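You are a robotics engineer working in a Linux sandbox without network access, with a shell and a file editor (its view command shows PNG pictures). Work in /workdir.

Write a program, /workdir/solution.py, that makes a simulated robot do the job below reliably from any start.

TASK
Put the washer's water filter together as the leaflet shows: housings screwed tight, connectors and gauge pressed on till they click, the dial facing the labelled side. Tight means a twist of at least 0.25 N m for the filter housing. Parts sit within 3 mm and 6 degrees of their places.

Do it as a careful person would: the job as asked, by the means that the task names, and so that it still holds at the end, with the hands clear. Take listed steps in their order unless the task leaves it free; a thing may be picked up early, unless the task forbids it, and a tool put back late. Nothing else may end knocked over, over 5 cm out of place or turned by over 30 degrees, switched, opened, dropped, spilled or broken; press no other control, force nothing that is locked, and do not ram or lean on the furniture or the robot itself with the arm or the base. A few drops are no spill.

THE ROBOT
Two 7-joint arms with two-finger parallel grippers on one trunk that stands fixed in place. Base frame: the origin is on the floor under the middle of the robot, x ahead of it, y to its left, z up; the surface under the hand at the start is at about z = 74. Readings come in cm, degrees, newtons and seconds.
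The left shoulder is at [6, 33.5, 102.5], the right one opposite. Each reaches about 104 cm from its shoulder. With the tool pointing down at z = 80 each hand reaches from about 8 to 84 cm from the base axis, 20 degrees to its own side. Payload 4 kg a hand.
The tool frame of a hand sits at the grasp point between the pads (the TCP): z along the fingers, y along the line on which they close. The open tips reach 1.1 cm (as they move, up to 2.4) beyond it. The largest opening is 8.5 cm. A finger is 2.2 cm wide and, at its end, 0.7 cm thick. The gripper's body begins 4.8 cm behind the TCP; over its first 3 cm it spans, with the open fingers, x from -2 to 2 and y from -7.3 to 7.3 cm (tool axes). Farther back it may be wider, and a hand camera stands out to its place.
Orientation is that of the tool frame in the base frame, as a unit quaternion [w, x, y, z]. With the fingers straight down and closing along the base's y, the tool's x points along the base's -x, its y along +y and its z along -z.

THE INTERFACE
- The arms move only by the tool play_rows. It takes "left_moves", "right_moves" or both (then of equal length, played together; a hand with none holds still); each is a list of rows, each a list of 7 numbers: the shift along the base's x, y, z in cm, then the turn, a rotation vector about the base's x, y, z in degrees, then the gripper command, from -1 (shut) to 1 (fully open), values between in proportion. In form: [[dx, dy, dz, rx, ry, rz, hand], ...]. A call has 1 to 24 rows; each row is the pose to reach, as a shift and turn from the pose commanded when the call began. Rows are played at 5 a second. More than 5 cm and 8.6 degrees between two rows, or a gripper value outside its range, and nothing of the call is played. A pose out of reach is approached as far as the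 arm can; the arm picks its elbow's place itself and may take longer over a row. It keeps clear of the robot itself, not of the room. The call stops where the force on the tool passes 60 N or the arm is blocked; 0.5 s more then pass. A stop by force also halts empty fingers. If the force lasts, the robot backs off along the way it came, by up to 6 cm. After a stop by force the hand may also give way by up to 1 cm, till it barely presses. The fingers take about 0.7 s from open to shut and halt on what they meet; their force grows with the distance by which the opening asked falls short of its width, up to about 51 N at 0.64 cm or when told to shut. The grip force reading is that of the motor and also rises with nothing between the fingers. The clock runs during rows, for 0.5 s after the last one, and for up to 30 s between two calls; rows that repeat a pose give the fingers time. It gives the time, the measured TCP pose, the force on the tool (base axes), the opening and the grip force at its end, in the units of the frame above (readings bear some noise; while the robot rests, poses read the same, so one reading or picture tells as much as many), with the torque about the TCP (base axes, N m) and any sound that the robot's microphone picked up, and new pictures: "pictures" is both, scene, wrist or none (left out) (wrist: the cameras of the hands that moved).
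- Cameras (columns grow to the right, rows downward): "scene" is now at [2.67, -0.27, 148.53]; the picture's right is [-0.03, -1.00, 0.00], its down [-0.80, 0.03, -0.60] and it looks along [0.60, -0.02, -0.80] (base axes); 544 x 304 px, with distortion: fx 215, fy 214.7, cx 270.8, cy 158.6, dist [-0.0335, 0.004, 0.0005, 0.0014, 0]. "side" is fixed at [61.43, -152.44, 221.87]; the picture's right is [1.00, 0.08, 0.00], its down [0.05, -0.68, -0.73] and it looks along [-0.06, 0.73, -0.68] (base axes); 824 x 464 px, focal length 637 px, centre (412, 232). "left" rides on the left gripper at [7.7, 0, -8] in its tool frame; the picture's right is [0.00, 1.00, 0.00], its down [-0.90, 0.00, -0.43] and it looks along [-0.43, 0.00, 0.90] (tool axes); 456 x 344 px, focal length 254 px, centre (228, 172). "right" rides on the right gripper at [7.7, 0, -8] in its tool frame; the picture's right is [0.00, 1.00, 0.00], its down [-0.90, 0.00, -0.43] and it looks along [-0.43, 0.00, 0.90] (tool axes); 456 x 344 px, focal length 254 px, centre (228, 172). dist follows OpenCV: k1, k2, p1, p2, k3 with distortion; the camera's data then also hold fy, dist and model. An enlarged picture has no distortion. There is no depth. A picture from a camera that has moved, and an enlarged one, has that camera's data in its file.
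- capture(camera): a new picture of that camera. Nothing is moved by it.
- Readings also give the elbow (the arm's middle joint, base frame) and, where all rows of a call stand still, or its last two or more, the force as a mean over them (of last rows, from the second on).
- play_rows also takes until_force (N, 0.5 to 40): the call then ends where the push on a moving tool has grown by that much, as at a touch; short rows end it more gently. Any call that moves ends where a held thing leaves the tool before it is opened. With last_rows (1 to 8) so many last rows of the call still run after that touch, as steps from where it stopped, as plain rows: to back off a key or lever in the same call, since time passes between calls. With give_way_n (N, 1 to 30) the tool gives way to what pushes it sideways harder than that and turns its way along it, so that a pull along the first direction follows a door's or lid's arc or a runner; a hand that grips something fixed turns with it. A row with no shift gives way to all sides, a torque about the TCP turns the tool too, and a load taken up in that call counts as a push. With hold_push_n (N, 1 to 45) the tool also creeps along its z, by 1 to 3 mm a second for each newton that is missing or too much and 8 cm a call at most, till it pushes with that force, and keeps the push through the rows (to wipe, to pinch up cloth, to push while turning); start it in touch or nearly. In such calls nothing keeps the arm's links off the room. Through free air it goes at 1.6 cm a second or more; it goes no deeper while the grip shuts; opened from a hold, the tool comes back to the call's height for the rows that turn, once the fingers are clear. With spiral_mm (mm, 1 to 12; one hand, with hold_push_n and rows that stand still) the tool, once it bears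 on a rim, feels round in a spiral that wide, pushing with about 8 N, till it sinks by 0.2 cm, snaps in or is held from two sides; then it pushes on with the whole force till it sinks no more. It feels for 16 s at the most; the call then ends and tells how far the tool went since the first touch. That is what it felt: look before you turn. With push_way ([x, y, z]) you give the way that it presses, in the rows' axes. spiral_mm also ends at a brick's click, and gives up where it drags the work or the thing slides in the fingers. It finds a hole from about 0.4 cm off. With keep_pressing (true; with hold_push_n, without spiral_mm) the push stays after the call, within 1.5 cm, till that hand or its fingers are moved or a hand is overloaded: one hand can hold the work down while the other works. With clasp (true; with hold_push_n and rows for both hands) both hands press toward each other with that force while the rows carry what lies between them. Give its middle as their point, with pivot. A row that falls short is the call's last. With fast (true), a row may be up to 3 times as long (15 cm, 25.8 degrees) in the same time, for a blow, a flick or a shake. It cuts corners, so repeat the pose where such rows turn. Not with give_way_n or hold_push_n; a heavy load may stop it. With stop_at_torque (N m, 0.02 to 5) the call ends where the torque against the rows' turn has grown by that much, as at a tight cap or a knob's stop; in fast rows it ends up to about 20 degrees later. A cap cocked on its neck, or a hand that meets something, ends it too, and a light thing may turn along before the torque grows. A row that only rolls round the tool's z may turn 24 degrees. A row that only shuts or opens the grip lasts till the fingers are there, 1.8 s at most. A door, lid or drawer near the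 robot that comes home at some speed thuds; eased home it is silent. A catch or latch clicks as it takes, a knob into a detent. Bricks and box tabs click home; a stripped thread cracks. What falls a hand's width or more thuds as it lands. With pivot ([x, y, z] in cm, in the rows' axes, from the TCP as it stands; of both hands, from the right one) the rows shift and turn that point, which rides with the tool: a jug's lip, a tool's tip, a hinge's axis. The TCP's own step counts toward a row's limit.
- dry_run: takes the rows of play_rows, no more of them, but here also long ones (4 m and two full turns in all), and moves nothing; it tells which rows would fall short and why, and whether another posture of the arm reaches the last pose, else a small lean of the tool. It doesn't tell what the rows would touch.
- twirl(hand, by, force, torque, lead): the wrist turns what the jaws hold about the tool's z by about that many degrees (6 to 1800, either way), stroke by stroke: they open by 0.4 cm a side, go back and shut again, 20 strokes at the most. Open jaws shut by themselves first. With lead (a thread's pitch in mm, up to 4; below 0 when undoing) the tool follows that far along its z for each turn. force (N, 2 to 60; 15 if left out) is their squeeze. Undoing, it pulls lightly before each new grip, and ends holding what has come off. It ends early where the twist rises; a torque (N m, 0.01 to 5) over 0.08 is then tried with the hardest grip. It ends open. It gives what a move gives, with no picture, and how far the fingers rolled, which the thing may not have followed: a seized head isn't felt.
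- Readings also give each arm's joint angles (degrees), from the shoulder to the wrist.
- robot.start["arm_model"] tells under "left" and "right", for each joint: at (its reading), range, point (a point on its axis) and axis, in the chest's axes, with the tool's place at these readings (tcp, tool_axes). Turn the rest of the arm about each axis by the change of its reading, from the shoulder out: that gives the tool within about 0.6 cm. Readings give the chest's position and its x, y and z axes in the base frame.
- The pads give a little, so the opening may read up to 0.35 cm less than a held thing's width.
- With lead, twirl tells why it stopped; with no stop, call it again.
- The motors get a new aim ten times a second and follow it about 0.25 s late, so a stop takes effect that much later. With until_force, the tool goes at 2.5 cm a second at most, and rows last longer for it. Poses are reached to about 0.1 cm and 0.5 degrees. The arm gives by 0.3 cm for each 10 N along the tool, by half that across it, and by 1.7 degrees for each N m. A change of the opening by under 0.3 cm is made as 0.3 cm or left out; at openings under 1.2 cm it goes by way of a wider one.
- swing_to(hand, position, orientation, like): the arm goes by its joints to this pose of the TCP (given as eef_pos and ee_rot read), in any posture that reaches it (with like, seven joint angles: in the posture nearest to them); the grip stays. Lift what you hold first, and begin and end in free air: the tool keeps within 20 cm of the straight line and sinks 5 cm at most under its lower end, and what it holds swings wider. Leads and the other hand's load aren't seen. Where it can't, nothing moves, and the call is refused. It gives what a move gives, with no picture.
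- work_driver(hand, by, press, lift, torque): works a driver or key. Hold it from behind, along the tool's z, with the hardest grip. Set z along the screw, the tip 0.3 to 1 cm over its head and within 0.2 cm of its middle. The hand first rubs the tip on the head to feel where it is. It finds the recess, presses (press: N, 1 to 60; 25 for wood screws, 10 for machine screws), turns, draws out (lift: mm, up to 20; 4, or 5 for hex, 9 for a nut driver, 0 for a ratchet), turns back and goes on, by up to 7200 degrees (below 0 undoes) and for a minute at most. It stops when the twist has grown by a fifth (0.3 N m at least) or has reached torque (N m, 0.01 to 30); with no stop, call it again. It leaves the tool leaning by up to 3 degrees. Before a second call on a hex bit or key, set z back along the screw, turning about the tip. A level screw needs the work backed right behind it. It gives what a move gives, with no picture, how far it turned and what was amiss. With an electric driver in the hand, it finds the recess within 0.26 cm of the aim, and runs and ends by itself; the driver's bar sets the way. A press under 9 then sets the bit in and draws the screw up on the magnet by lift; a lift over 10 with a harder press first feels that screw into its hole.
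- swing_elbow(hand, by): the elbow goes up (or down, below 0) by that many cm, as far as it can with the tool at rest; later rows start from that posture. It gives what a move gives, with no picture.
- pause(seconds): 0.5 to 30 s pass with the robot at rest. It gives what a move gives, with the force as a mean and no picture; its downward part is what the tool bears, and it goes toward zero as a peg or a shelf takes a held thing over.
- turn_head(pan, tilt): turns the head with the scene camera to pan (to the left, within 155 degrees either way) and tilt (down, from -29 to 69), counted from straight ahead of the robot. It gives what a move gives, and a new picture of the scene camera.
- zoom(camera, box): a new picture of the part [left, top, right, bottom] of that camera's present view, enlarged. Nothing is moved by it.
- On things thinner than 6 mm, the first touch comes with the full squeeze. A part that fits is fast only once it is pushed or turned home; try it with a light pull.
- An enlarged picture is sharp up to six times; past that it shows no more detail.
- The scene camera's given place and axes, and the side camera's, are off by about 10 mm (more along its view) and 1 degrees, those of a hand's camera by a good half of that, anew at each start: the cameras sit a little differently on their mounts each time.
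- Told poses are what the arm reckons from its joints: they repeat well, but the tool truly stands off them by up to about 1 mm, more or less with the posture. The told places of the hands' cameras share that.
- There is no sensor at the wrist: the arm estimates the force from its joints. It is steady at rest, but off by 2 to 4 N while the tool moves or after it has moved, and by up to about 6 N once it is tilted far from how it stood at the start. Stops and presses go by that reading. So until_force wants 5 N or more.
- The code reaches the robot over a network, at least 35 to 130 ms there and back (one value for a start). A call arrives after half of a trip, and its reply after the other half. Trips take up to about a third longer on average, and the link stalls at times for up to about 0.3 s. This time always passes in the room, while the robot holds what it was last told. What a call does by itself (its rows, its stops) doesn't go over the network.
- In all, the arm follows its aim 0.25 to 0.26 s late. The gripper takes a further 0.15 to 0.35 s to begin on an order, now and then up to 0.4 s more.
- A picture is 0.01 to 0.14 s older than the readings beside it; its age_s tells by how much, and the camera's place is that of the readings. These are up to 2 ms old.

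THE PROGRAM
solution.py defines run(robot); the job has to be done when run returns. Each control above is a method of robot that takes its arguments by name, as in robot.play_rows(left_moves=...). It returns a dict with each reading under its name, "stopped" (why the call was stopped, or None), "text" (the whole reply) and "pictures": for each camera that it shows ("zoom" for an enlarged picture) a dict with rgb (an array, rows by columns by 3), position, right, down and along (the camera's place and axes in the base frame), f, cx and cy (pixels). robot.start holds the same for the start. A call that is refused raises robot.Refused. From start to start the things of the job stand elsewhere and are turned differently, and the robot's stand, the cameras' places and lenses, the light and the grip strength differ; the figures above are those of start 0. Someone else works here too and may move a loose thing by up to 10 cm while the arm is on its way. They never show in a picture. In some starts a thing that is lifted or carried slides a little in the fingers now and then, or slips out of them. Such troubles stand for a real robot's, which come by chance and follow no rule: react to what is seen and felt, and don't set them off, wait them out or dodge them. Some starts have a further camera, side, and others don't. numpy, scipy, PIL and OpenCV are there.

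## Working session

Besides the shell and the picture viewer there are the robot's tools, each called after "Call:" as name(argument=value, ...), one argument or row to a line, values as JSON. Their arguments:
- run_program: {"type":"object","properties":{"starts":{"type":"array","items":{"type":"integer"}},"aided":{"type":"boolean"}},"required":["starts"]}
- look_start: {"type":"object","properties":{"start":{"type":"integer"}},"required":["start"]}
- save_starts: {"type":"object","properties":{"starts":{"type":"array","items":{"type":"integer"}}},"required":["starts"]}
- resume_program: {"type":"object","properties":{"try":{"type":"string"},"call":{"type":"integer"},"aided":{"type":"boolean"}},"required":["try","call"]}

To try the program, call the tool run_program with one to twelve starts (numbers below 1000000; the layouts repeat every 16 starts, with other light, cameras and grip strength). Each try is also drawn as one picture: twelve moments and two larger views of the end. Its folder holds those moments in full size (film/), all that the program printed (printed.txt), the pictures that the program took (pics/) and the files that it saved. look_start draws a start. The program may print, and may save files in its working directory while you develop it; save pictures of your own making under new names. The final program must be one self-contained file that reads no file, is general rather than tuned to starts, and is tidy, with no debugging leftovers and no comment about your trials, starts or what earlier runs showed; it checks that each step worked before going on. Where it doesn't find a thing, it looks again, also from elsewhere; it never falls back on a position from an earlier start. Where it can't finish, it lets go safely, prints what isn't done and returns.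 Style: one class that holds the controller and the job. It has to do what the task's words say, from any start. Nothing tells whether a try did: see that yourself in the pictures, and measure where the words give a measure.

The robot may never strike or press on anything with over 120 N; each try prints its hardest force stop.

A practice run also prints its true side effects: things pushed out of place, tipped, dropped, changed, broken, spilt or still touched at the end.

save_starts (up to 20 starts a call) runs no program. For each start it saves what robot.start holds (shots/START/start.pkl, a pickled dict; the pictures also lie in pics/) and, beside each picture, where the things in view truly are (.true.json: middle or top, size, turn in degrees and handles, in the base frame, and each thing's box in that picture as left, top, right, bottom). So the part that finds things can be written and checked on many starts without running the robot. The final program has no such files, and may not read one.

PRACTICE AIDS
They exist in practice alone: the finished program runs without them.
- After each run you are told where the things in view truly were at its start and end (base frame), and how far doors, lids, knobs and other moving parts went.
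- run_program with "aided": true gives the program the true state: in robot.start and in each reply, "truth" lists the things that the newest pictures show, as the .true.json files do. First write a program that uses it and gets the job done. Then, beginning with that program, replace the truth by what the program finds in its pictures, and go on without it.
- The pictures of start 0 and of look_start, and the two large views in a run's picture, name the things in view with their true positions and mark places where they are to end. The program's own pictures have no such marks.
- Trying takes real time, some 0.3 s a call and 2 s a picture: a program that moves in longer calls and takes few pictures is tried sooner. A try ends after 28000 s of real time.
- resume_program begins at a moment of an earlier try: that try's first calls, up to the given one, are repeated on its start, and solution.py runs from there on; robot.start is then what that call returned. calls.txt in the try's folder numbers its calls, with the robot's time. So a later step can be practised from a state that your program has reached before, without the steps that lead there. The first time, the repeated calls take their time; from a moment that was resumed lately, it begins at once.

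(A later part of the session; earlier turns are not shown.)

```bash
cd /workdir && ls && wc -l src/*.py && cat build.sh
```

```text
bak
build.sh
exp
pics
runs
shots
solution.py
src
start0
tools
view
  257 src/a_geo.py
  132 src/b_things.py
  314 src/c_sight.py
  173 src/d_motion.py
  207 src/e_look.py
   67 src/f_plan.py
  280 src/g_job.py
   79 src/x_dev.py
 1509 total
#!/bin/sh
# build.sh [dev [experiment.py]]
cd /workdir; cat src/[a-w]_*.py > solution.py
if [ "$1" = dev ]; then cat src/x_dev.py $2 >> solution.py; fi
python -m pyflakes solution.py 2>/dev/null; python -c "import ast;ast.parse(open('solution.py').read())"; wc -l solution.py
```

```bash
cd /workdir && cat src/a_geo.py src/b_things.py src/c_sight.py
```

```text
"""Puts the washer's water filter together as its leaflet shows.

Lengths are in cm and angles in degrees. A pose is a 4 x 4 matrix; most helpers also take
stacks of them. Everything on the table is modelled by convex pieces, which serve both to
find it in pictures and to keep the hands clear of it.
"""
import re
from types import SimpleNamespace

import cv2
import numpy as np
from scipy.ndimage import gaussian_filter1d
from scipy.optimize import least_squares
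from scipy.spatial.transform import Rotation

UP = np.array([0.0, 0.0, 1.0])


# ------------------------------------------------------------------------------------ poses

def shift(x=0.0, y=0.0, z=0.0):
    x, y, z = np.broadcast_arrays(x, y, z)
    pose = np.tile(np.eye(4), x.shape + (1, 1))
    pose[..., :3, 3] = np.stack([x, y, z], -1)
    return pose


def turn(axis, degrees):
    i, j = {'x': (1, 2), 'y': (2, 0), 'z': (0, 1)}[axis]
    angle = np.radians(degrees)
    pose = np.tile(np.eye(4), np.shape(angle) + (1, 1))
    pose[..., i, i] = pose[..., j, j] = np.cos(angle)
    pose[..., j, i], pose[..., i, j] = np.sin(angle), -np.sin(angle)
    return pose


def twist(six):
    """The pose of a shift followed by a rotation vector."""
    pose = shift(*six[:3])
    pose[:3, :3] = Rotation.from_rotvec(six[3:], degrees=True).as_matrix()
    return pose


def step_between(start, end):
    """The shift and the rotation vector, in base axes, that lead from one pose to another."""
    rotation = Rotation.from_matrix(end[:3, :3] @ start[:3, :3].T)
    return np.r_[end[:3, 3] - start[:3, 3], rotation.as_rotvec(degrees=True)]


def line(start, end, count):
    """Evenly spaced poses after start, up to end."""
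    step = step_between(start, end)
    base = shift(*-start[:3, 3]) @ start
    return [shift(*start[:3, 3]) @ twist(step * k / count) @ base for k in range(1, count + 1)]


def row_share(start, end):
    """How many of the longest rows it takes from one pose to another."""
    step = step_between(start, end)
    return max(length(step[:3]) / 4.8, length(step[3:]) / 8.3)


def apply(pose, points):
    return points @ np.swapaxes(pose[..., :3, :3], -1, -2) + pose[..., None, :3, 3]


def place(pose, point):
    return pose[..., :3, :3] @ point + pose[..., :3, 3]


def length(vectors):
    return np.linalg.norm(vectors, axis=-1)


def unit(vectors):
    return vectors / np.maximum(length(vectors), 1e-9)[..., None]


def tilt(pose):
    """Angle between a pose's z axis and the vertical."""
    return np.degrees(np.arccos(np.clip(pose[..., 2, 2], -1, 1)))


def heading(pose):
    """The turn about the vertical of an upright or downward pose."""
    return np.degrees(np.arctan2(-pose[..., 0, 1], pose[..., 1, 1]))


def pointing_down(yaw, lean=0.0):
    """A tool orientation; with lean, the fingers swing away from the hand camera's side."""
    return turn('z', yaw) @ turn('y', 180.0 - lean)


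# ------------------------------------------------------------------------------------- arms

SIDES = {'left': 1, 'right': -1}
SHOULDER = np.array([6.0, 33.0, 102.48])
UPPER_ARM, FOREARM, WRIST_TO_TCP = 42.07, 31.43, 30.95
LINK_OFFSETS = (1.18, -1.3)
JOINT_LOW = np.array([-165, 0, -165, 8, -150, 10, -168])
JOINT_HIGH = np.array([165, 120, 165, 143, 150, 115, 168])
SWIVEL = 22.0           # how far the elbow is held out from its highest place
SWIVEL_PLAY = 14.0      # and by how much it may wander
FULL_OPENING = 8.5
LENS = shift(7.7, 0, -8) @ turn('y', -25.6) @ turn('z', 90)


def shoulder(hand):
    return SHOULDER * (1, SIDES[hand], 1)


def wrist_offset(hand, poses):
    return poses[..., :3, 3] - WRIST_TO_TCP * poses[..., :3, 2] - shoulder(hand)


def elbow_axes(hand, reach):
    """The directions up and outward, square to the line from shoulder to wrist."""
    along = unit(reach)
    up = unit(UP - along[..., 2:] * along)
    return up, np.cross(up, along) * SIDES[hand]


def zyz(matrix):
    return np.degrees(np.stack([np.arctan2(matrix[..., 1, 2], matrix[..., 0, 2]),
                                np.arccos(np.clip(matrix[..., 2, 2], -1, 1)),
                                np.arctan2(matrix[..., 2, 1], -matrix[..., 2, 0])], -1))


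def plain_joints(hand, poses, swivel):
    """Elbow-up inverse kinematics of an arm without sideways offsets; beyond reach joint 4 is 0."""
    reach = wrist_offset(hand, poses)
    span = length(reach)[..., None]
    up, out = elbow_axes(hand, reach)
    near = np.clip((UPPER_ARM ** 2 - FOREARM ** 2 + span ** 2) / (2 * span * UPPER_ARM), -.9999, .9999)
    aside = np.cos(np.radians(swivel)) * up + np.sin(np.radians(swivel)) * out
    z = near * reach / span + np.sqrt(1 - near ** 2) * aside
    x = unit(reach - z * np.sum(reach * z, -1, keepdims=True))
    upper = np.stack([x, np.cross(z, x), z], -1)
    bend = (span[..., 0] ** 2 - UPPER_ARM ** 2 - FOREARM ** 2) / (2 * UPPER_ARM * FOREARM)
    elbow = np.degrees(np.arccos(np.clip(bend, -1, 1)))
    lower = upper @ turn('y', elbow)[..., :3, :3]
    wrist = np.swapaxes(lower, -1, -2) @ (poses @ turn('z', 180))[..., :3, :3]
    side = SIDES[hand]
    return np.concatenate([zyz(upper) * (-side, 1, side), elbow[..., None], zyz(wrist) * (side, 1, side)], -1)


def pose_for(hand, joints, offsets=LINK_OFFSETS):
    """Forward kinematics."""
    side = SIDES[hand]
    q = np.moveaxis(joints * (-side, 1, side, 1, side, 1, side), -1, 0)
    return (shift(*shoulder(hand)) @ turn('z', q[0]) @ turn('y', q[1]) @ shift(y=side * offsets[0])
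            @ turn('z', q[2]) @ shift(z=UPPER_ARM) @ turn('y', q[3]) @ shift(0, side * offsets[1], FOREARM)
            @ turn('z', q[4]) @ turn('y', q[5]) @ turn('z', q[6] + 180) @ shift(z=WRIST_TO_TCP))


def joints_for(hand, poses, swivel=SWIVEL):
    """Inverse kinematics, corrected once for the links' sideways offsets."""
    joints = plain_joints(hand, poses, swivel)
    corrected = poses.copy()
    corrected[..., :3, 3] -= (pose_for(hand, joints) - pose_for(hand, joints, (0, 0)))[..., :3, 3]
    return plain_joints(hand, corrected, swivel)


def slack(hand, poses):
    """Degrees by which the worst joint stays in its working range, wherever the elbow wanders."""
    joints = np.stack([joints_for(hand, poses, SWIVEL + play) for play in (-SWIVEL_PLAY, SWIVEL_PLAY)])
    off_trunk = 3 * (wrist_offset(hand, poses)[..., 0] - 12)
    return np.minimum(np.minimum(joints - JOINT_LOW, JOINT_HIGH - joints).min(axis=(0, -1)), off_trunk)


def within_reach(hand, poses, margin=1.0):
    """The poses, drawn level toward the shoulder where the arm would be stretched."""
    reach = wrist_offset(hand, poses)
    allowed = np.sqrt(np.maximum((UPPER_ARM + FOREARM - margin) ** 2 - reach[..., 2] ** 2, 0))
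    back = unit(reach[..., :2]) * np.maximum(length(reach[..., :2]) - allowed, 0)[..., None]
    return shift(-back[..., 0], -back[..., 1]) @ poses


def standoff(hand, grasps):
    """From where a hand looks at what it is about to take."""
    return within_reach(hand, grasps @ shift(z=-8), 1.5)


def tip_reach(opening):
    """How far the fingertips stand beyond the TCP."""
    return np.sqrt(5.75 ** 2 - (opening / 2 - 0.55) ** 2) - 3.3


def hand_spheres(opening):
    """Spheres (x, y, z, radius) in the tool frame that cover fingers, body, cameras and wrist."""
    half, tip = opening / 2, tip_reach(opening)
    finger = [(x, half + y, tip - back, 0) for x in (-1.1, -.37, .37, 1.1)
              for back, thick in ((0, .7), (.7, .8), (1.4, 1.15), (2.4, 1.3), (3.5, 1.3)) for y in (0, thick)]
    links = [(x, y, z, 1.1) for x in (-.7, .7)
             for y, z in ((half + 1.1, tip - 4.3), (half + 2.1, tip - 5.6), (half * .6 + 3.7, tip * .5 - 6.3))]
    one_side = np.array(finger + links + [(0, 3, -6.9, 2.1), (0, 5, -9, 2), (6, 3.3, -14, 2.3)])
    middle = [(0, 0, -6.9, 2.1), (0, 0, -10.5, 4.2), (0, 0, -14, 4.4), (0, 0, -19, 4.6), (0, 0, -25, 5.5),
              (0, 0, -31, 6), (8, 0, -8.8, 1.9), (6, 0, -10.5, 1.6), (6, 0, -14, 2.3), (-4.3, 0, -10.5, 2.2)]
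    return np.vstack([one_side, one_side * (1, -1, 1, 1), middle])


# ----------------------------------------------------------------------------------- shapes

def turned(profile, colour, at=np.eye(4), core=(0.0, 0.0)):
    """A convex piece: (height, radius) pairs swept round a rectangle of half sides core."""
    profile, core = np.array(profile, float), np.array(core, float)
    angles = (np.arange(48) + .5) * np.pi / 24
    round_ = np.stack([np.cos(angles), np.sin(angles)], -1)
    corners = np.vstack([np.c_[np.sign(round_) * core + radius * round_, np.full(48, z)] for z, radius in profile])
    corners = apply(at, corners)
    middle = corners.mean(0)
    return SimpleNamespace(profile=profile, core=core, colour=colour, inverse=np.linalg.inv(at), corners=corners,
                           middle=middle, size=length(corners - middle).max())


def post(radius, bottom, top, colour, x=0.0, y=0.0, bevel=0.0):
    return turned([(bottom, radius), (top - bevel - 1e-3, radius), (top, radius - bevel)], colour, shift(x, y))


def block(xs, ys, bottom, top, colour, at=np.eye(4)):
    core = (np.ptp(xs) / 2 - .1, np.ptp(ys) / 2 - .1)
    return turned([(bottom, .1), (top, .1)], colour, at @ shift(np.mean(xs), np.mean(ys)), core)


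def grounded(piece):
    """The piece, drawn as it is but solid down into the table."""
    piece.profile[0, 0] = -5
    return piece


def distance_to(piece, points):
    """Signed distance of points, given in the frame of the piece's thing."""
    local = points @ piece.inverse[:3, :3].T + piece.inverse[:3, 3]
    heights, radii = piece.profile.T
    beside = np.abs(local[..., :2]) - piece.core
    across = (length(np.maximum(beside, 0)) + np.minimum(beside.max(-1), 0)
              - np.interp(local[..., 2], heights, radii))
    along = np.maximum(heights[0] - local[..., 2], local[..., 2] - heights[-1])
    return np.hypot(np.maximum(across, 0), np.maximum(along, 0)) + np.minimum(np.maximum(across, along), 0)


def clearance(poses, spheres, things):
    """For each pose, the least gap (up to 3 cm) between the things and spheres or points that ride on it."""
    points = apply(poses, spheres[:, :3])
    radii = np.broadcast_to(spheres[:, 3:].sum(1), points.shape[:-1])
    gaps = np.full(radii.shape, 3.0)
    for thing in things:
        local = (points - thing.pose[:3, 3]) @ thing.pose[:3, :3]
        near = length(np.maximum(np.abs(local - thing.middle) - thing.half_sides, 0)) - radii < 3
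        if near.any():
            nearest = np.min([distance_to(piece, local[near]) for piece in thing.pieces], 0)
            gaps[near] = np.minimum(gaps[near], nearest - radii[near])
    return gaps.min(-1)


def lowest(poses, spheres):
    return (apply(poses, spheres[:, :3])[..., 2] - spheres[:, 3:].sum(1)).min(-1)


# ----------------------------------------------------------------------------------- things
# The manifold's frame has its origin on the table under the middle boss, x away from the
# labelled side and y toward IN. A part's frame has its origin at its foot and z up its axis.

TABLE = 74.0
WORK_AREA = np.array([[24.0, -60.0], [112.0, 60.0]])
BOSSES = {'sediment': (8.2, 'white'), 'carbon': (0.0, 'black'), 'resin': (-8.2, 'orange')}
PORTS = {'inlet': (14.6, 'blue'), 'outlet': (-14.6, 'green')}
GAUGE_PORT = -19.2
BOSS_TOP, SPIGOT_TOP, PORT_TOP, GAUGE_PORT_TOP, RACK_TOP = 4.3, 5.8, 5.3, 4.35, 1.2

MANIFOLD = [block((-5.2, 5.2), (-22.5, 18.5), 0, .3, None), block((-3.6, 3.6), (-20.9, 16.9), .3, 2.65, 'dark'),
            block((-3.6, 3.6), (-20.9, 16.9), 2.65, 2.7, 'dark'),
            *(post(2.2, 2.7, BOSS_TOP, 'dark', y=y, bevel=.2) for y, _ in BOSSES.values()),
            *(post(.65, BOSS_TOP, SPIGOT_TOP, colour, y=y, bevel=.2) for y, colour in BOSSES.values()),
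            *(post(1.4, 2.7, 3.5, colour, y=y) for y, colour in PORTS.values()),
            *(post(1.03, 3.5, PORT_TOP, 'brass', y=y, bevel=.1) for y, _ in PORTS.values()),
            post(.88, 2.7, GAUGE_PORT_TOP, 'brass', y=GAUGE_PORT, bevel=.1)]
RACK = [block((9.12, 13.86), (-8.45, 18.45), 0, .45, 'wood'),
        block((10.1, 10.68), (-6.6, 16.5), .45, RACK_TOP, 'wood'), block((12.3, 12.88), (-6.6, 16.5), .45, RACK_TOP, 'wood')]
STAND = [block((9.5, 13.5), (-24.1, -11.8), 0, .8, 'wood'),
         post(1.18, .8, 2.05, 'wood', 11.5, -14.8), post(1.0, .8, 2.3, 'wood', 11.5, -20.8)]
FIXTURES = [grounded(piece) for piece in MANIFOLD + RACK + STAND]
LEDGES = np.array([0, RACK_TOP, 2.7, BOSS_TOP])
LEAFLET = [block((0, .4), (-21, 21), 0, 30.5, 'white', turn('y', 30))]
SPINS = turn('z', np.arange(0, 360, 15))
FACINGS = turn('z', np.array([0, 180]))


def fingers(opening):
    """The two fingers, in the tool frame."""
    half, tip = opening / 2, tip_reach(opening)
    return [block((-1.2, 1.2), (side * half, side * (half + thick)), tip - 8, tip - back, None)
            for side in (-1, 1) for back, thick in ((0, .8), (1.2, 1.4), (3.5, 3.5))]


def make_hold(height, lean, depth, width, final=False, at=np.eye(4)):
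    """A grasp across a part's axis with the fingertips depth beyond it; a final one can seat the part."""
    pose = at @ shift(z=height) @ pointing_down(0, lean) @ shift(z=depth - tip_reach(width))
    return SimpleNamespace(pose=pose, width=width, final=final)


def top_holds(height, depth, width, final_lean):
    return [make_hold(height, lean, depth * np.cos(np.radians(2 * lean)), width, abs(lean) <= final_lean)
            for lean in (0, -15, 15, -30, 30)]


def side_holds(heights, radius, width, final_lean=0, at=np.eye(4)):
    """Grasps of a lying part, as deep as the table allows and less so."""
    holds = []
    for lean in range(45, 136, 15):
        angle = np.radians(lean)
        depth = min(1.2, (radius - .13 - 1.1 * abs(np.cos(angle))) / np.sin(angle))
        holds += [make_hold(height, sign * lean, depth - less, width, lean <= final_lean, at)
                  for height in heights for sign in (1, -1) for less in (0, min(radius / 3, .5))]
    return holds


def end_holds(height, depths):
    """Grasps of a lying part from end to end."""
    return [make_hold(0, 0, depth, height, at=shift(z=height / 2) @ turn('x', 90) @ facing)
            for depth in depths for facing in FACINGS]


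def make_thing(name, pieces, key, rests, **more):
    """Something to look for by its key piece's colour; rests are its ways to stand over the origin."""
    points = np.vstack([piece.corners for piece in pieces])
    return SimpleNamespace(name=name, pieces=pieces, key=key, rests=np.array(rests), pose=None, points=points,
                           middle=(points.min(0) + points.max(0)) / 2, half_sides=np.ptp(points, axis=0) / 2, **more)


def make_part(kind, name, pieces, key, holds, y, levels, radius=None, standing=(0,), spins=SPINS):
    """A part with its seat at y; its foot has the given levels as it enters, first rests and is home."""
    height = max(piece.corners[:, 2].max() for piece in pieces)
    centred = shift(z=-height / 2)
    standing = [shift(z=height / 2) @ turn('y', angle) @ centred for angle in standing]
    lying = list(shift(z=radius) @ turn('z', np.arange(0, 360, 10)) @ turn('y', -90) @ centred) if radius else []
< truncated lines 337-436 >
...mum(local[..., 2:], 1.0) * view.focal + view.centre


def on_level(view, pixels, height):
    """Where the pixels' rays meet a level plane."""
    rays = np.insert((pixels - view.centre) / view.focal, 2, 1, -1) @ view.camera[:3, :3].T
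    return view.camera[:3, 3] + rays * (height - view.camera[2, 3]) / np.minimum(rays[..., 2:], -.05)


def set_on(view, thing, pose, level):
    """The pose, slid along its line of sight till the thing's lowest point is on the level."""
    middle = place(pose, thing.middle)
    return shift(*on_level(view, project(view, middle), middle[2] + level - lowest(pose, thing.points)) - middle) @ pose


def pixels_per_cm(view, point):
    return view.focal / max((point - view.camera[:3, 3]) @ view.camera[:3, 2], 1.0)


def reframe(view, corner, size, scale):
    """The view's picture from a corner on, scaled; what lies outside it counts as hidden."""
    warp = np.c_[np.eye(2), -np.asarray(corner)] * scale
    rgb = cv2.GaussianBlur(view.rgb, (0, 0), .45 / scale) if scale < .8 else view.rgb
    size = tuple(int(side) for side in size)
    return SimpleNamespace(camera=view.camera, focal=view.focal * scale, centre=(view.centre - corner) * scale,
                           rgb=cv2.warpAffine(rgb, warp, size, borderMode=cv2.BORDER_REPLICATE),
                           hidden=cv2.warpAffine(view.hidden.astype(np.uint8), warp, size, borderValue=1) > 0)


def close_up(view, pieces, poses, margin, scale):
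    """The part of the view that shows the pieces at any of the poses, with a margin in pixels."""
    corners = np.vstack([piece.corners[::4] for piece in pieces])
    pixels = project(view, apply(np.array(poses), corners)).reshape(-1, 2).clip(0, view.hidden.shape[::-1])
    corner = np.floor(pixels.min(0) - margin)
    return reframe(view, corner, (pixels.max(0) + margin - corner) * scale + 1, scale)


def draw(view, pieces, pose):
    """Numbers each pixel by the piece that shows there, from 1; also gives the corners on each outline."""
    eye = (view.camera[:3, 3] - pose[:3, 3]) @ pose[:3, :3]
    depths = [abs(piece.middle[2] - eye[2]) + 1e-4 * length(piece.middle - eye) for piece in pieces]
    labels, outlines = np.zeros(view.hidden.shape, np.uint8), {}
    for k in np.argsort(depths)[::-1].tolist():
        pixels = project(view, apply(pose, pieces[k].corners))
        hull = cv2.convexHull(pixels.astype(np.float32), returnPoints=False)[:, 0]
        cv2.fillConvexPoly(labels, np.round(pixels[hull] * 16).astype(np.int32), k + 1, shift=4)
        outlines[k] = pieces[k].corners[hull]
    return labels, outlines


def cover(view, things):
    """The pixels on or next to the things."""
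    labels = np.zeros(view.hidden.shape, np.uint8)
    for thing in things:
        labels |= draw(view, thing.pieces, thing.pose)[0]
    return cv2.dilate(labels, np.ones((5, 5))) > 0


def masked(view, things):
    return SimpleNamespace(**{**vars(view), 'hidden': view.hidden | cover(view, things)})


def in_front_of(view, things, point):
    """The things that are not plainly farther from the camera than the point, seen from above."""
    away = length((point - view.camera[:3, 3])[:2])
    return [thing for thing in things
            if not 1 < length((place(thing.pose, thing.middle) - point)[:2])
            or length((place(thing.pose, thing.middle) - view.camera[:3, 3])[:2]) < away + 2]


def colour_chances(view, colours):
    """One channel for each colour: how likely a pixel is to show it rather than the table or wood."""
    red, green, blue = np.moveaxis(np.log((view.rgb + .06) / 1.06), -1, 0)
    shade = np.stack([red - green, blue - green, green], -1)
    means, spreads = np.array([COLOURS[name] for name in ('table', 'wood', *colours)], np.float32).transpose(1, 0, 2)
    fits = (1 + np.sum(((shade[..., None, :] - means) / spreads) ** 2, -1) / 6) ** -5
    return fits[..., 2:] / (fits[..., 2:] + fits[..., :1] + fits[..., 1:2] + 2e-3) * ~view.hidden[..., None]


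def colours_of(pieces):
    return sorted({piece.colour for piece in pieces} - {None})


def edge_directions(channels, sharp):
    """Twice the direction of the edge at each pixel, as a vector no longer than 1."""
    across, down = (cv2.Sobel(channels, cv2.CV_32F, *order) / 8 for order in ((1, 0), (0, 1)))
    doubled = np.stack([np.sum(across ** 2 - down ** 2, -1), 2 * np.sum(across * down, -1)], -1)
    return doubled / (np.sum(across ** 2 + down ** 2, -1, keepdims=True) + sharp ** 2)


def outline(view, pieces, pose):
    """Visible points on the pieces' outlines, in the thing's frame, with their outward normals in the picture."""
    labels, outlines = draw(view, pieces, pose)
    labels[view.hidden] = 0
    labels[[0, 1, -2, -1]] = labels[:, [0, 1, -2, -1]] = 0
    points, normals = [], []
    for k, corners in outlines.items():
        corners = np.vstack([corners, corners[:1]])
        sides = np.diff(project(view, apply(pose, corners)), axis=0)
        run = np.r_[0, np.cumsum(length(sides))]
        stations = np.linspace(0, run[-1], int(np.clip(run[-1] / 3, 12, 150)), endpoint=False)
        along = np.stack([np.interp(stations, run, column) for column in corners.T], -1)
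        outward = unit(sides)[np.searchsorted(run[:-1], stations, 'right') - 1, ::-1] * (1, -1)
        inside = np.round(project(view, apply(pose, along)) - outward).astype(int)
        visible = labels[tuple(np.clip(inside[:, ::-1], 0, np.array(labels.shape) - 1).T)] == k + 1
        points.append(along[visible])
        normals.append(outward[visible])
    return np.vstack(points), np.vstack(normals)


def nearest_edges(channels, pixels, normals, width):
    """How far along its normal each pixel's best edge lies, and how much that edge is to be trusted.

    The last channel tells where the thing's colours are; an edge at which they end is preferred.
    """
    offsets = np.arange(-width - 1.5, width + 1.6, .5)
    places = pixels[:, None] + normals[:, None] * offsets[:, None]
    sideways = normals[:, None, ::-1] * (1, -1)
    profile = sum(cv2.remap(channels, (places + k * sideways).astype(np.float32), None, cv2.INTER_LINEAR,
                            borderMode=cv2.BORDER_REPLICATE) for k in (-1, 0, 1)) / 3
    slope = 2 * length(gaussian_filter1d(profile[..., :3], 1.3, axis=1, order=1, mode='nearest'))
    ending = np.maximum(-gaussian_filter1d(profile[..., 3], 3, axis=1, order=1, mode='nearest'), 0)[:, 1:-1]
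    before, here, after = slope[:, :-2], slope[:, 1:-1], slope[:, 2:]
    peaks = (np.sqrt(here) * (1 + 15 * ending) * np.exp(-(offsets[1:-1] / width) ** 2)
             * ((here >= before) & (here >= after)))
    best = np.arange(len(pixels)), peaks.argmax(1)
    fraction = (before - after)[best] / np.minimum((before - 2 * here + after)[best], -1e-6)
    return offsets[1:-1][best[1]] + .25 * fraction.clip(-1, 1), np.minimum(here[best] / .04, 1) * (peaks[best] > 0)


def fit(view, pieces, pose, frame, play, widest=.4):
    """Moves a pose till its outlines lie on the picture's edges; play is its freedom in the given frame."""
    scale = pixels_per_cm(view, frame[:3, 3])
    view = close_up(view, pieces, [pose], 2 * scale, 1)
    channels = np.dstack([view.rgb @ CONTRASTS, colour_chances(view, colours_of(pieces)).max(-1)])
    inner, change = np.linalg.inv(frame) @ pose, np.zeros(6)
    for width in np.geomspace(widest, widest / 4, 6):
        pose = frame @ twist(change) @ inner
        points, normals = outline(view, pieces, pose)
        if len(points) < 12:
            break
        pixels = project(view, apply(pose, points))
        reach = max(width * scale, 1.5)
        offsets, trust = nearest_edges(channels, pixels, normals, reach)
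        slopes = np.stack([np.sum((project(view, apply(frame @ twist(change + nudge) @ inner, points)) - pixels)
                                  * normals, -1) for nudge in np.eye(6) * 1e-3], -1) * 1e3
        step, prior = np.zeros(6), 1 / np.square(play)
        for _ in range(8):
            weights = trust / (1 + ((offsets - slopes @ step) / (reach / 3)) ** 2) / (.05 * scale + .5) ** 2
            step = np.linalg.solve(slopes.T * weights @ slopes + np.diag(prior),
                                   slopes.T * weights @ offsets - prior * change)
        change = change + step
    return frame @ twist(change) @ inner


def agreement(view, pieces, pose):
    """The share of the pieces' outline along which the picture has an edge."""
    view = close_up(view, pieces, [pose], 8, 1)
    points, normals = outline(view, pieces, pose)
    if len(points) < 12:
        return 0.0
    places = project(view, apply(pose, points))[:, None] + normals[:, None] * np.array([[-.7], [0], [.7]])
    edges = cv2.remap(edge_directions(view.rgb @ CONTRASTS, .015), places.astype(np.float32), None, cv2.INTER_LINEAR)
    doubled = np.c_[normals[:, 0] ** 2 - normals[:, 1] ** 2, 2 * normals.prod(1)]
    return np.mean(np.sum(edges * doubled[:, None], -1).max(1).clip(0, 1) ** 2)


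def extent(pieces):
    """The middle of a thing and its radius about that."""
    corners = np.vstack([piece.corners for piece in pieces])
    middle = (corners.min(0) + corners.max(0)) / 2
    return middle, length(corners - middle).max()


def stencil(view, pieces, pose, colours):
    """Weights on edge directions and colour chances that add up to about 1 where the pieces show."""
    labels = draw(view, pieces, pose)[0]
    left, top, width, height = cv2.boundingRect(cv2.dilate(labels, np.ones((7, 7))))
    box = np.s_[top:top + height, left:left + width]
    labels, shown = labels[box], ~view.hidden[box]
    if np.count_nonzero(labels * shown) <= np.count_nonzero(labels) / 4:
        return None, None
    around = (cv2.dilate(labels, np.ones((7, 7))) > 0) & (labels == 0) & shown
    areas = np.array([[piece.colour == colour for colour in colours] for piece in pieces])[labels - (labels > 0)]
    areas &= labels[..., None] > 0
    lines = edge_directions(cv2.GaussianBlur(np.dstack([labels > 0, areas]).astype(np.float32), (0, 0), .6), .2)
    lines, areas = lines * shown[..., None], areas * shown[..., None]
    sizes = areas.sum((0, 1)) + 1e-3
    patches = (areas / sizes - .7 * around[..., None] / (around.sum() + 1)) * np.sqrt(sizes) / np.sqrt(sizes).sum()
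    return (left, top), np.dstack([lines / (length(lines).sum() + 1e-3), patches]).astype(np.float32) * .6


def search(view, pieces, poses, span):
    """Slides each pose level by up to span; gives the best likeness to the picture and its pose."""
    middle, radius = extent(pieces)
    fineness = max(24 / radius, 4)
    scale, slide = fineness / pixels_per_cm(view, place(poses[0], middle)), int(span * fineness)
    window, colours = close_up(view, pieces, poses, (slide + 6) / scale, scale), colours_of(pieces)
    edges = edge_directions(window.rgb @ CONTRASTS, .02) * ~window.hidden[..., None]
    seen = np.pad(np.dstack([edges, colour_chances(window, colours)]), ((slide, slide), (slide, slide), (0, 0)))
    best = -1.0, poses[0]
    for pose in poses:
        corner, weights = stencil(window, pieces, pose, colours)
        if corner is None:
            continue
        patch = seen[corner[1]:, corner[0]:][:weights.shape[0] + 2 * slide, :weights.shape[1] + 2 * slide]
        scores = sum(cv2.matchTemplate(patch[..., k], weights[..., k], cv2.TM_CCORR) for k in range(seen.shape[2]))
        _, score, _, peak = cv2.minMaxLoc(scores)
        if score > best[0]:
            here = place(pose, middle)
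            best = score, shift(*on_level(window, project(window, here) + peak - slide, here[2]) - here) @ pose
    return best


def rating(view, pieces, pose):
    """How well the picture bears out a pose, in colours and in edges; about 0.9 where it is plain to see."""
    return (search(view, pieces, [pose], 0)[0] + agreement(view, pieces, pose)) / 2


def blobs(view, wanted, known):
    """Pixels at which the colour of a thing's key piece gathers over the work area, the likeliest first."""
    fineness = min(3, 15 / wanted.key.size)
    scale, size = fineness / pixels_per_cm(view, on_level(view, view.centre, TABLE)), fineness * wanted.key.size
    small = reframe(view, np.zeros(2), np.array(view.hidden.shape[::-1]) * scale, scale)
    places = on_level(small, np.indices(small.hidden.shape[::-1]).T, TABLE + wanted.middle[2])
    chance = colour_chances(small, [wanted.key.colour])[..., 0] ** 2
    chance *= in_work_area(places) * (1 - .8 * cover(small, known))
    near, far = (cv2.GaussianBlur(chance, (0, 0), k * size, borderType=cv2.BORDER_CONSTANT) for k in (.85, 1.7))
    heights = near - .7 * far
    for _ in range(8):
        _, height, _, peak = cv2.minMaxLoc(heights)
        if height > .005:
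            yield np.array(peak) / scale
        cv2.circle(heights, peak, int(1.3 * size + 2), 0, -1)


def dial_marks(view, pose):
    """The share of dark marks on the gauge's face toward the camera: a tenth on the dial, none on the back."""
    side = np.sign((view.camera[:3, 3] - pose[:3, 3]) @ pose[:3, 0])
    face = np.dstack([np.full((33, 33), .95 * side), *np.mgrid[-1.6:1.61:.1, 3:6.21:.1]])
    pixels = project(view, apply(pose, face)).astype(np.float32)
    shades = cv2.remap(view.rgb[..., 1], pixels, None, cv2.INTER_LINEAR)
    darker = 1 - shades / (cv2.medianBlur(cv2.medianBlur(shades, 5), 5) + 1e-3)
    return np.mean(darker[length(face[..., 1:] - (0, 4.6)) < 1.6] > .12)


def mosaic(views):
    """One view out of several that were taken from the same place."""
    focal, centre, size = 830, np.array([760, 220]), (1520, 600)
    tiles = [reframe(view, view.centre - centre * view.focal / focal, size, focal / view.focal) for view in views]
    weights = np.array([cv2.distanceTransform(np.uint8(~tile.hidden), cv2.DIST_L1, 3) for tile in tiles]) + 1e-4
    rgb = sum(tile.rgb * weight[..., None] for tile, weight in zip(tiles, weights / weights.sum(0)))
    return SimpleNamespace(camera=views[0].camera, focal=focal, centre=centre, rgb=rgb, hidden=weights.max(0) < 1)


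def calibrate(sightings):
    """A hand camera's mounting error and the manifold's pose, from pairs of told camera pose and pose seen from it."""
    def misfit(values):
        error, manifold = twist(values[:6]), twist(np.r_[values[6:9], 0, 0, values[9]])
        misses = []
        for told, seen in sightings:
            looked_at = told[:3, 3] + told[:3, 2] * (seen[2, 3] - told[2, 3]) / told[2, 2]
            around = looked_at + 6 * np.vstack([np.eye(3)[:2], -np.eye(3)[:2]])
            misses.append(apply(told @ error @ np.linalg.inv(told) @ seen @ np.linalg.inv(manifold), around) - around)
        return np.r_[np.ravel(misses) / .1, values[:6], (values[8] - TABLE) / .1]
    start = np.r_[np.zeros(6), step_between(np.eye(4), sightings[0][1])[[0, 1, 2, 5]]]
    result = least_squares(misfit, start, loss='soft_l1')
    return twist(result.x[:6]), twist(np.r_[result.x[6:9], 0, 0, result.x[9]]), np.abs(result.fun[:-7]).max() * .1
```

```bash
cd /workdir && sed -n 68,132p src/b_things.py; sed -n 1,40p src/c_sight.py
```

```text
    """Something to look for by its key piece's colour; rests are its ways to stand over the origin."""
    points = np.vstack([piece.corners for piece in pieces])
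    return SimpleNamespace(name=name, pieces=pieces, key=key, rests=np.array(rests), pose=None, points=points,
                           middle=(points.min(0) + points.max(0)) / 2, half_sides=np.ptp(points, axis=0) / 2, **more)


def make_part(kind, name, pieces, key, holds, y, levels, radius=None, standing=(0,), spins=SPINS):
    """A part with its seat at y; its foot has the given levels as it enters, first rests and is home."""
    height = max(piece.corners[:, 2].max() for piece in pieces)
    centred = shift(z=-height / 2)
    standing = [shift(z=height / 2) @ turn('y', angle) @ centred for angle in standing]
    lying = list(shift(z=radius) @ turn('z', np.arange(0, 360, 10)) @ turn('y', -90) @ centred) if radius else []
    return make_thing(name, pieces, pieces[key], standing + lying, kind=kind, holds=holds, spins=spins, height=height,
                      entry=levels[0], rest=levels[1], seat=shift(0, y, levels[2]), stands=bool(standing),
                      lying=np.reshape(lying[::3], (-1, 4, 4)), seated=False)


def ring(name, y):
    pieces = [turned([(0, 2.5), (.07, 2.68), (.25, 2.75), (.43, 2.68), (.5, 2.5)], 'red'), post(2.25, .24, .26, None)]
    holds = [make_hold(0, 0, .16, .77, True, shift(0, 2.36, .25) @ facing) for facing in FACINGS]
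    return make_part('ring', f'sealing ring of the {name} stage', pieces, 0, holds, y, (SPIGOT_TOP, BOSS_TOP, 2.65))


def cartridge(name, y, colour):
    pieces = [post(1.89, 0, .5, 'grey'), post(1.87, .5, 7.5, colour), post(1.89, 7.5, 8, 'grey', bevel=.1)]
    holds = top_holds(6.9, 1.0, 3.78, 30) + side_holds([6.2], 1.89, 3.78, 45)
    return make_part('cartridge', f'{name} cartridge', pieces, 1, holds, y, (SPIGOT_TOP, BOSS_TOP, BOSS_TOP), 1.89)


def housing(name, y):
    pieces = [post(2.83, 0, 1.88, 'white'), turned([(1.9, 2.28), (2.7, 2.58), (9.35, 2.58), (9.65, 2.28)], 'teal'),
              post(2.8, 1.88, 1.9, 'white')]
    holds = top_holds(8.4, .8, 5.17, 0) + side_holds([5.8], 2.65, 5.17)
    return make_part('housing', f'housing of the {name} stage', pieces, 1, holds, y, (BOSS_TOP + 8, 3.95, 3.2), 2.76, (0, 180))


def strainer(y):
    pieces = [post(.6, 0, .01, None), turned([(.01, .6), (.1, .7), (.3, .7)], 'yellow'), post(.63, .3, 2.85, None),
              post(.7, 2.85, 3.2, 'yellow', bevel=.1)]
    holds = top_holds(2.65, .35, 1.35, 15) + side_holds([1.6], .7, 1.35) + end_holds(3.2, (0, .4))
    return make_part('strainer', 'strainer', pieces, 3, holds, y, (PORT_TOP, 3.5, 3.5), .7, (0, 180))


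def connector(name, y, colour):
    pieces = [turned([(0, 1.38), (3.5, 1.38), (3.8, 1.09)], colour), post(.65, 3.8, 6, colour, bevel=.1)]
    holds = top_holds(5.1, .9, 1.28, 0) + side_holds([2.2], 1.38, 2.76) + end_holds(6.0, (.6, .9))
    return make_part('connector', f'{name} connector', pieces, 0, holds, y, (PORT_TOP + 1.4, PORT_TOP - .3, 3.5), 1.38)


def gauge():
    """Its dial faces along -x."""
    case = [[(-1.0, 2.1), (.77, 2.1), (.92, 1.95)], [(-1.0, 2.0), (-.99, 2.0)], [(.91, 1.97), (.92, 1.97)]]
    pieces = [turned([(0, .4), (.1, .49), (1.6, .49)], 'brass'), post(.76, 1.6, 2.6, 'brass'),
              *(turned(profile, None, shift(z=4.6) @ turn('y', 90)) for profile in case)]
    holds = top_holds(4.6, .8, 4.19, 30) + [hold for angle in (0, -40, 40) for hold in side_holds(
        [0], .98, 4.19, 0 if angle else 60, shift(z=4.6) @ turn('x', angle))]
    return make_part('gauge', 'gauge', pieces, 1, holds, GAUGE_PORT, (GAUGE_PORT_TOP, 2.85, 2.75), .98, (), FACINGS)


def parts_in_order():
    """The parts, in the order of the leaflet's steps."""
    return [*(ring(name, y) for name, (y, _) in BOSSES.items()),
            *(cartridge(name, y, colour) for name, (y, colour) in BOSSES.items()),
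            *(housing(name, y) for name, (y, _) in BOSSES.items()), strainer(PORTS['inlet'][0]),
            *(connector(name, y, colour) for name, (y, colour) in PORTS.items()), gauge()]


# ------------------------------------------------------------------------------------ sight
# A view holds a picture in multiples of the table's colour, which takes out exposure and
# colour cast. A colour is the mean and spread of log(red/green), log(blue/green), log(green).

COLOURS = {
    'table': ((0.0, 0.0, -.08), (.025, .045, .25)),
    'wood': ((.11, -.15, -.25), (.05, .08, .35)),
    'dark': ((-.08, .16, -.85), (.05, .08, .35)),
    'black': ((-.03, .07, -1.4), (.06, .09, .35)),
    'white': ((-.055, .11, .05), (.035, .06, .25)),
    'grey': ((-.075, .16, -.15), (.04, .06, .35)),
    'teal': ((-.21, .15, -.3), (.05, .06, .2)),
    'red': ((.74, .03, -.85), (.12, .08, .3)),
    'orange': ((.33, -.63, -.55), (.06, .17, .3)),
    'yellow': ((.04, -.54, .05), (.04, .16, .22)),
    'brass': ((.15, -.57, -.5), (.06, .2, .45)),
    'green': ((-.52, -.28, -.3), (.11, .11, .35)),
    'blue': ((-.46, .59, -.55), (.12, .1, .35))}
LIKENESS, SURE_LIKENESS = .5, .72
CONTRASTS = np.array([[.25, 1.0, .5], [.25, -1.0, .5], [.25, 0.0, -1.0]], np.float32)


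def camera_pose(picture):
    pose = shift(*picture['position'])
    pose[:3, :3] = Rotation.from_matrix(np.array([picture[axis] for axis in ('right', 'down', 'along')]).T).as_matrix()
    return pose


def make_view(picture, camera, things):
    """The view of an undistorted picture, taken from the given camera pose."""
    view = SimpleNamespace(camera=camera, focal=picture['f'], centre=np.array([picture['cx'], picture['cy']]) - .5,
                           rgb=picture['rgb'].astype(np.float32), hidden=np.zeros(picture['rgb'].shape[:2], bool))
    pixels = np.argwhere(~cover(view, things))[::23]
    bare = pixels[in_work_area(on_level(view, pixels[:, ::-1], TABLE))]
    view.rgb /= np.median(view.rgb[tuple((bare if len(bare) > 50 else pixels).T)], 0) + 1e-3
    return view
```

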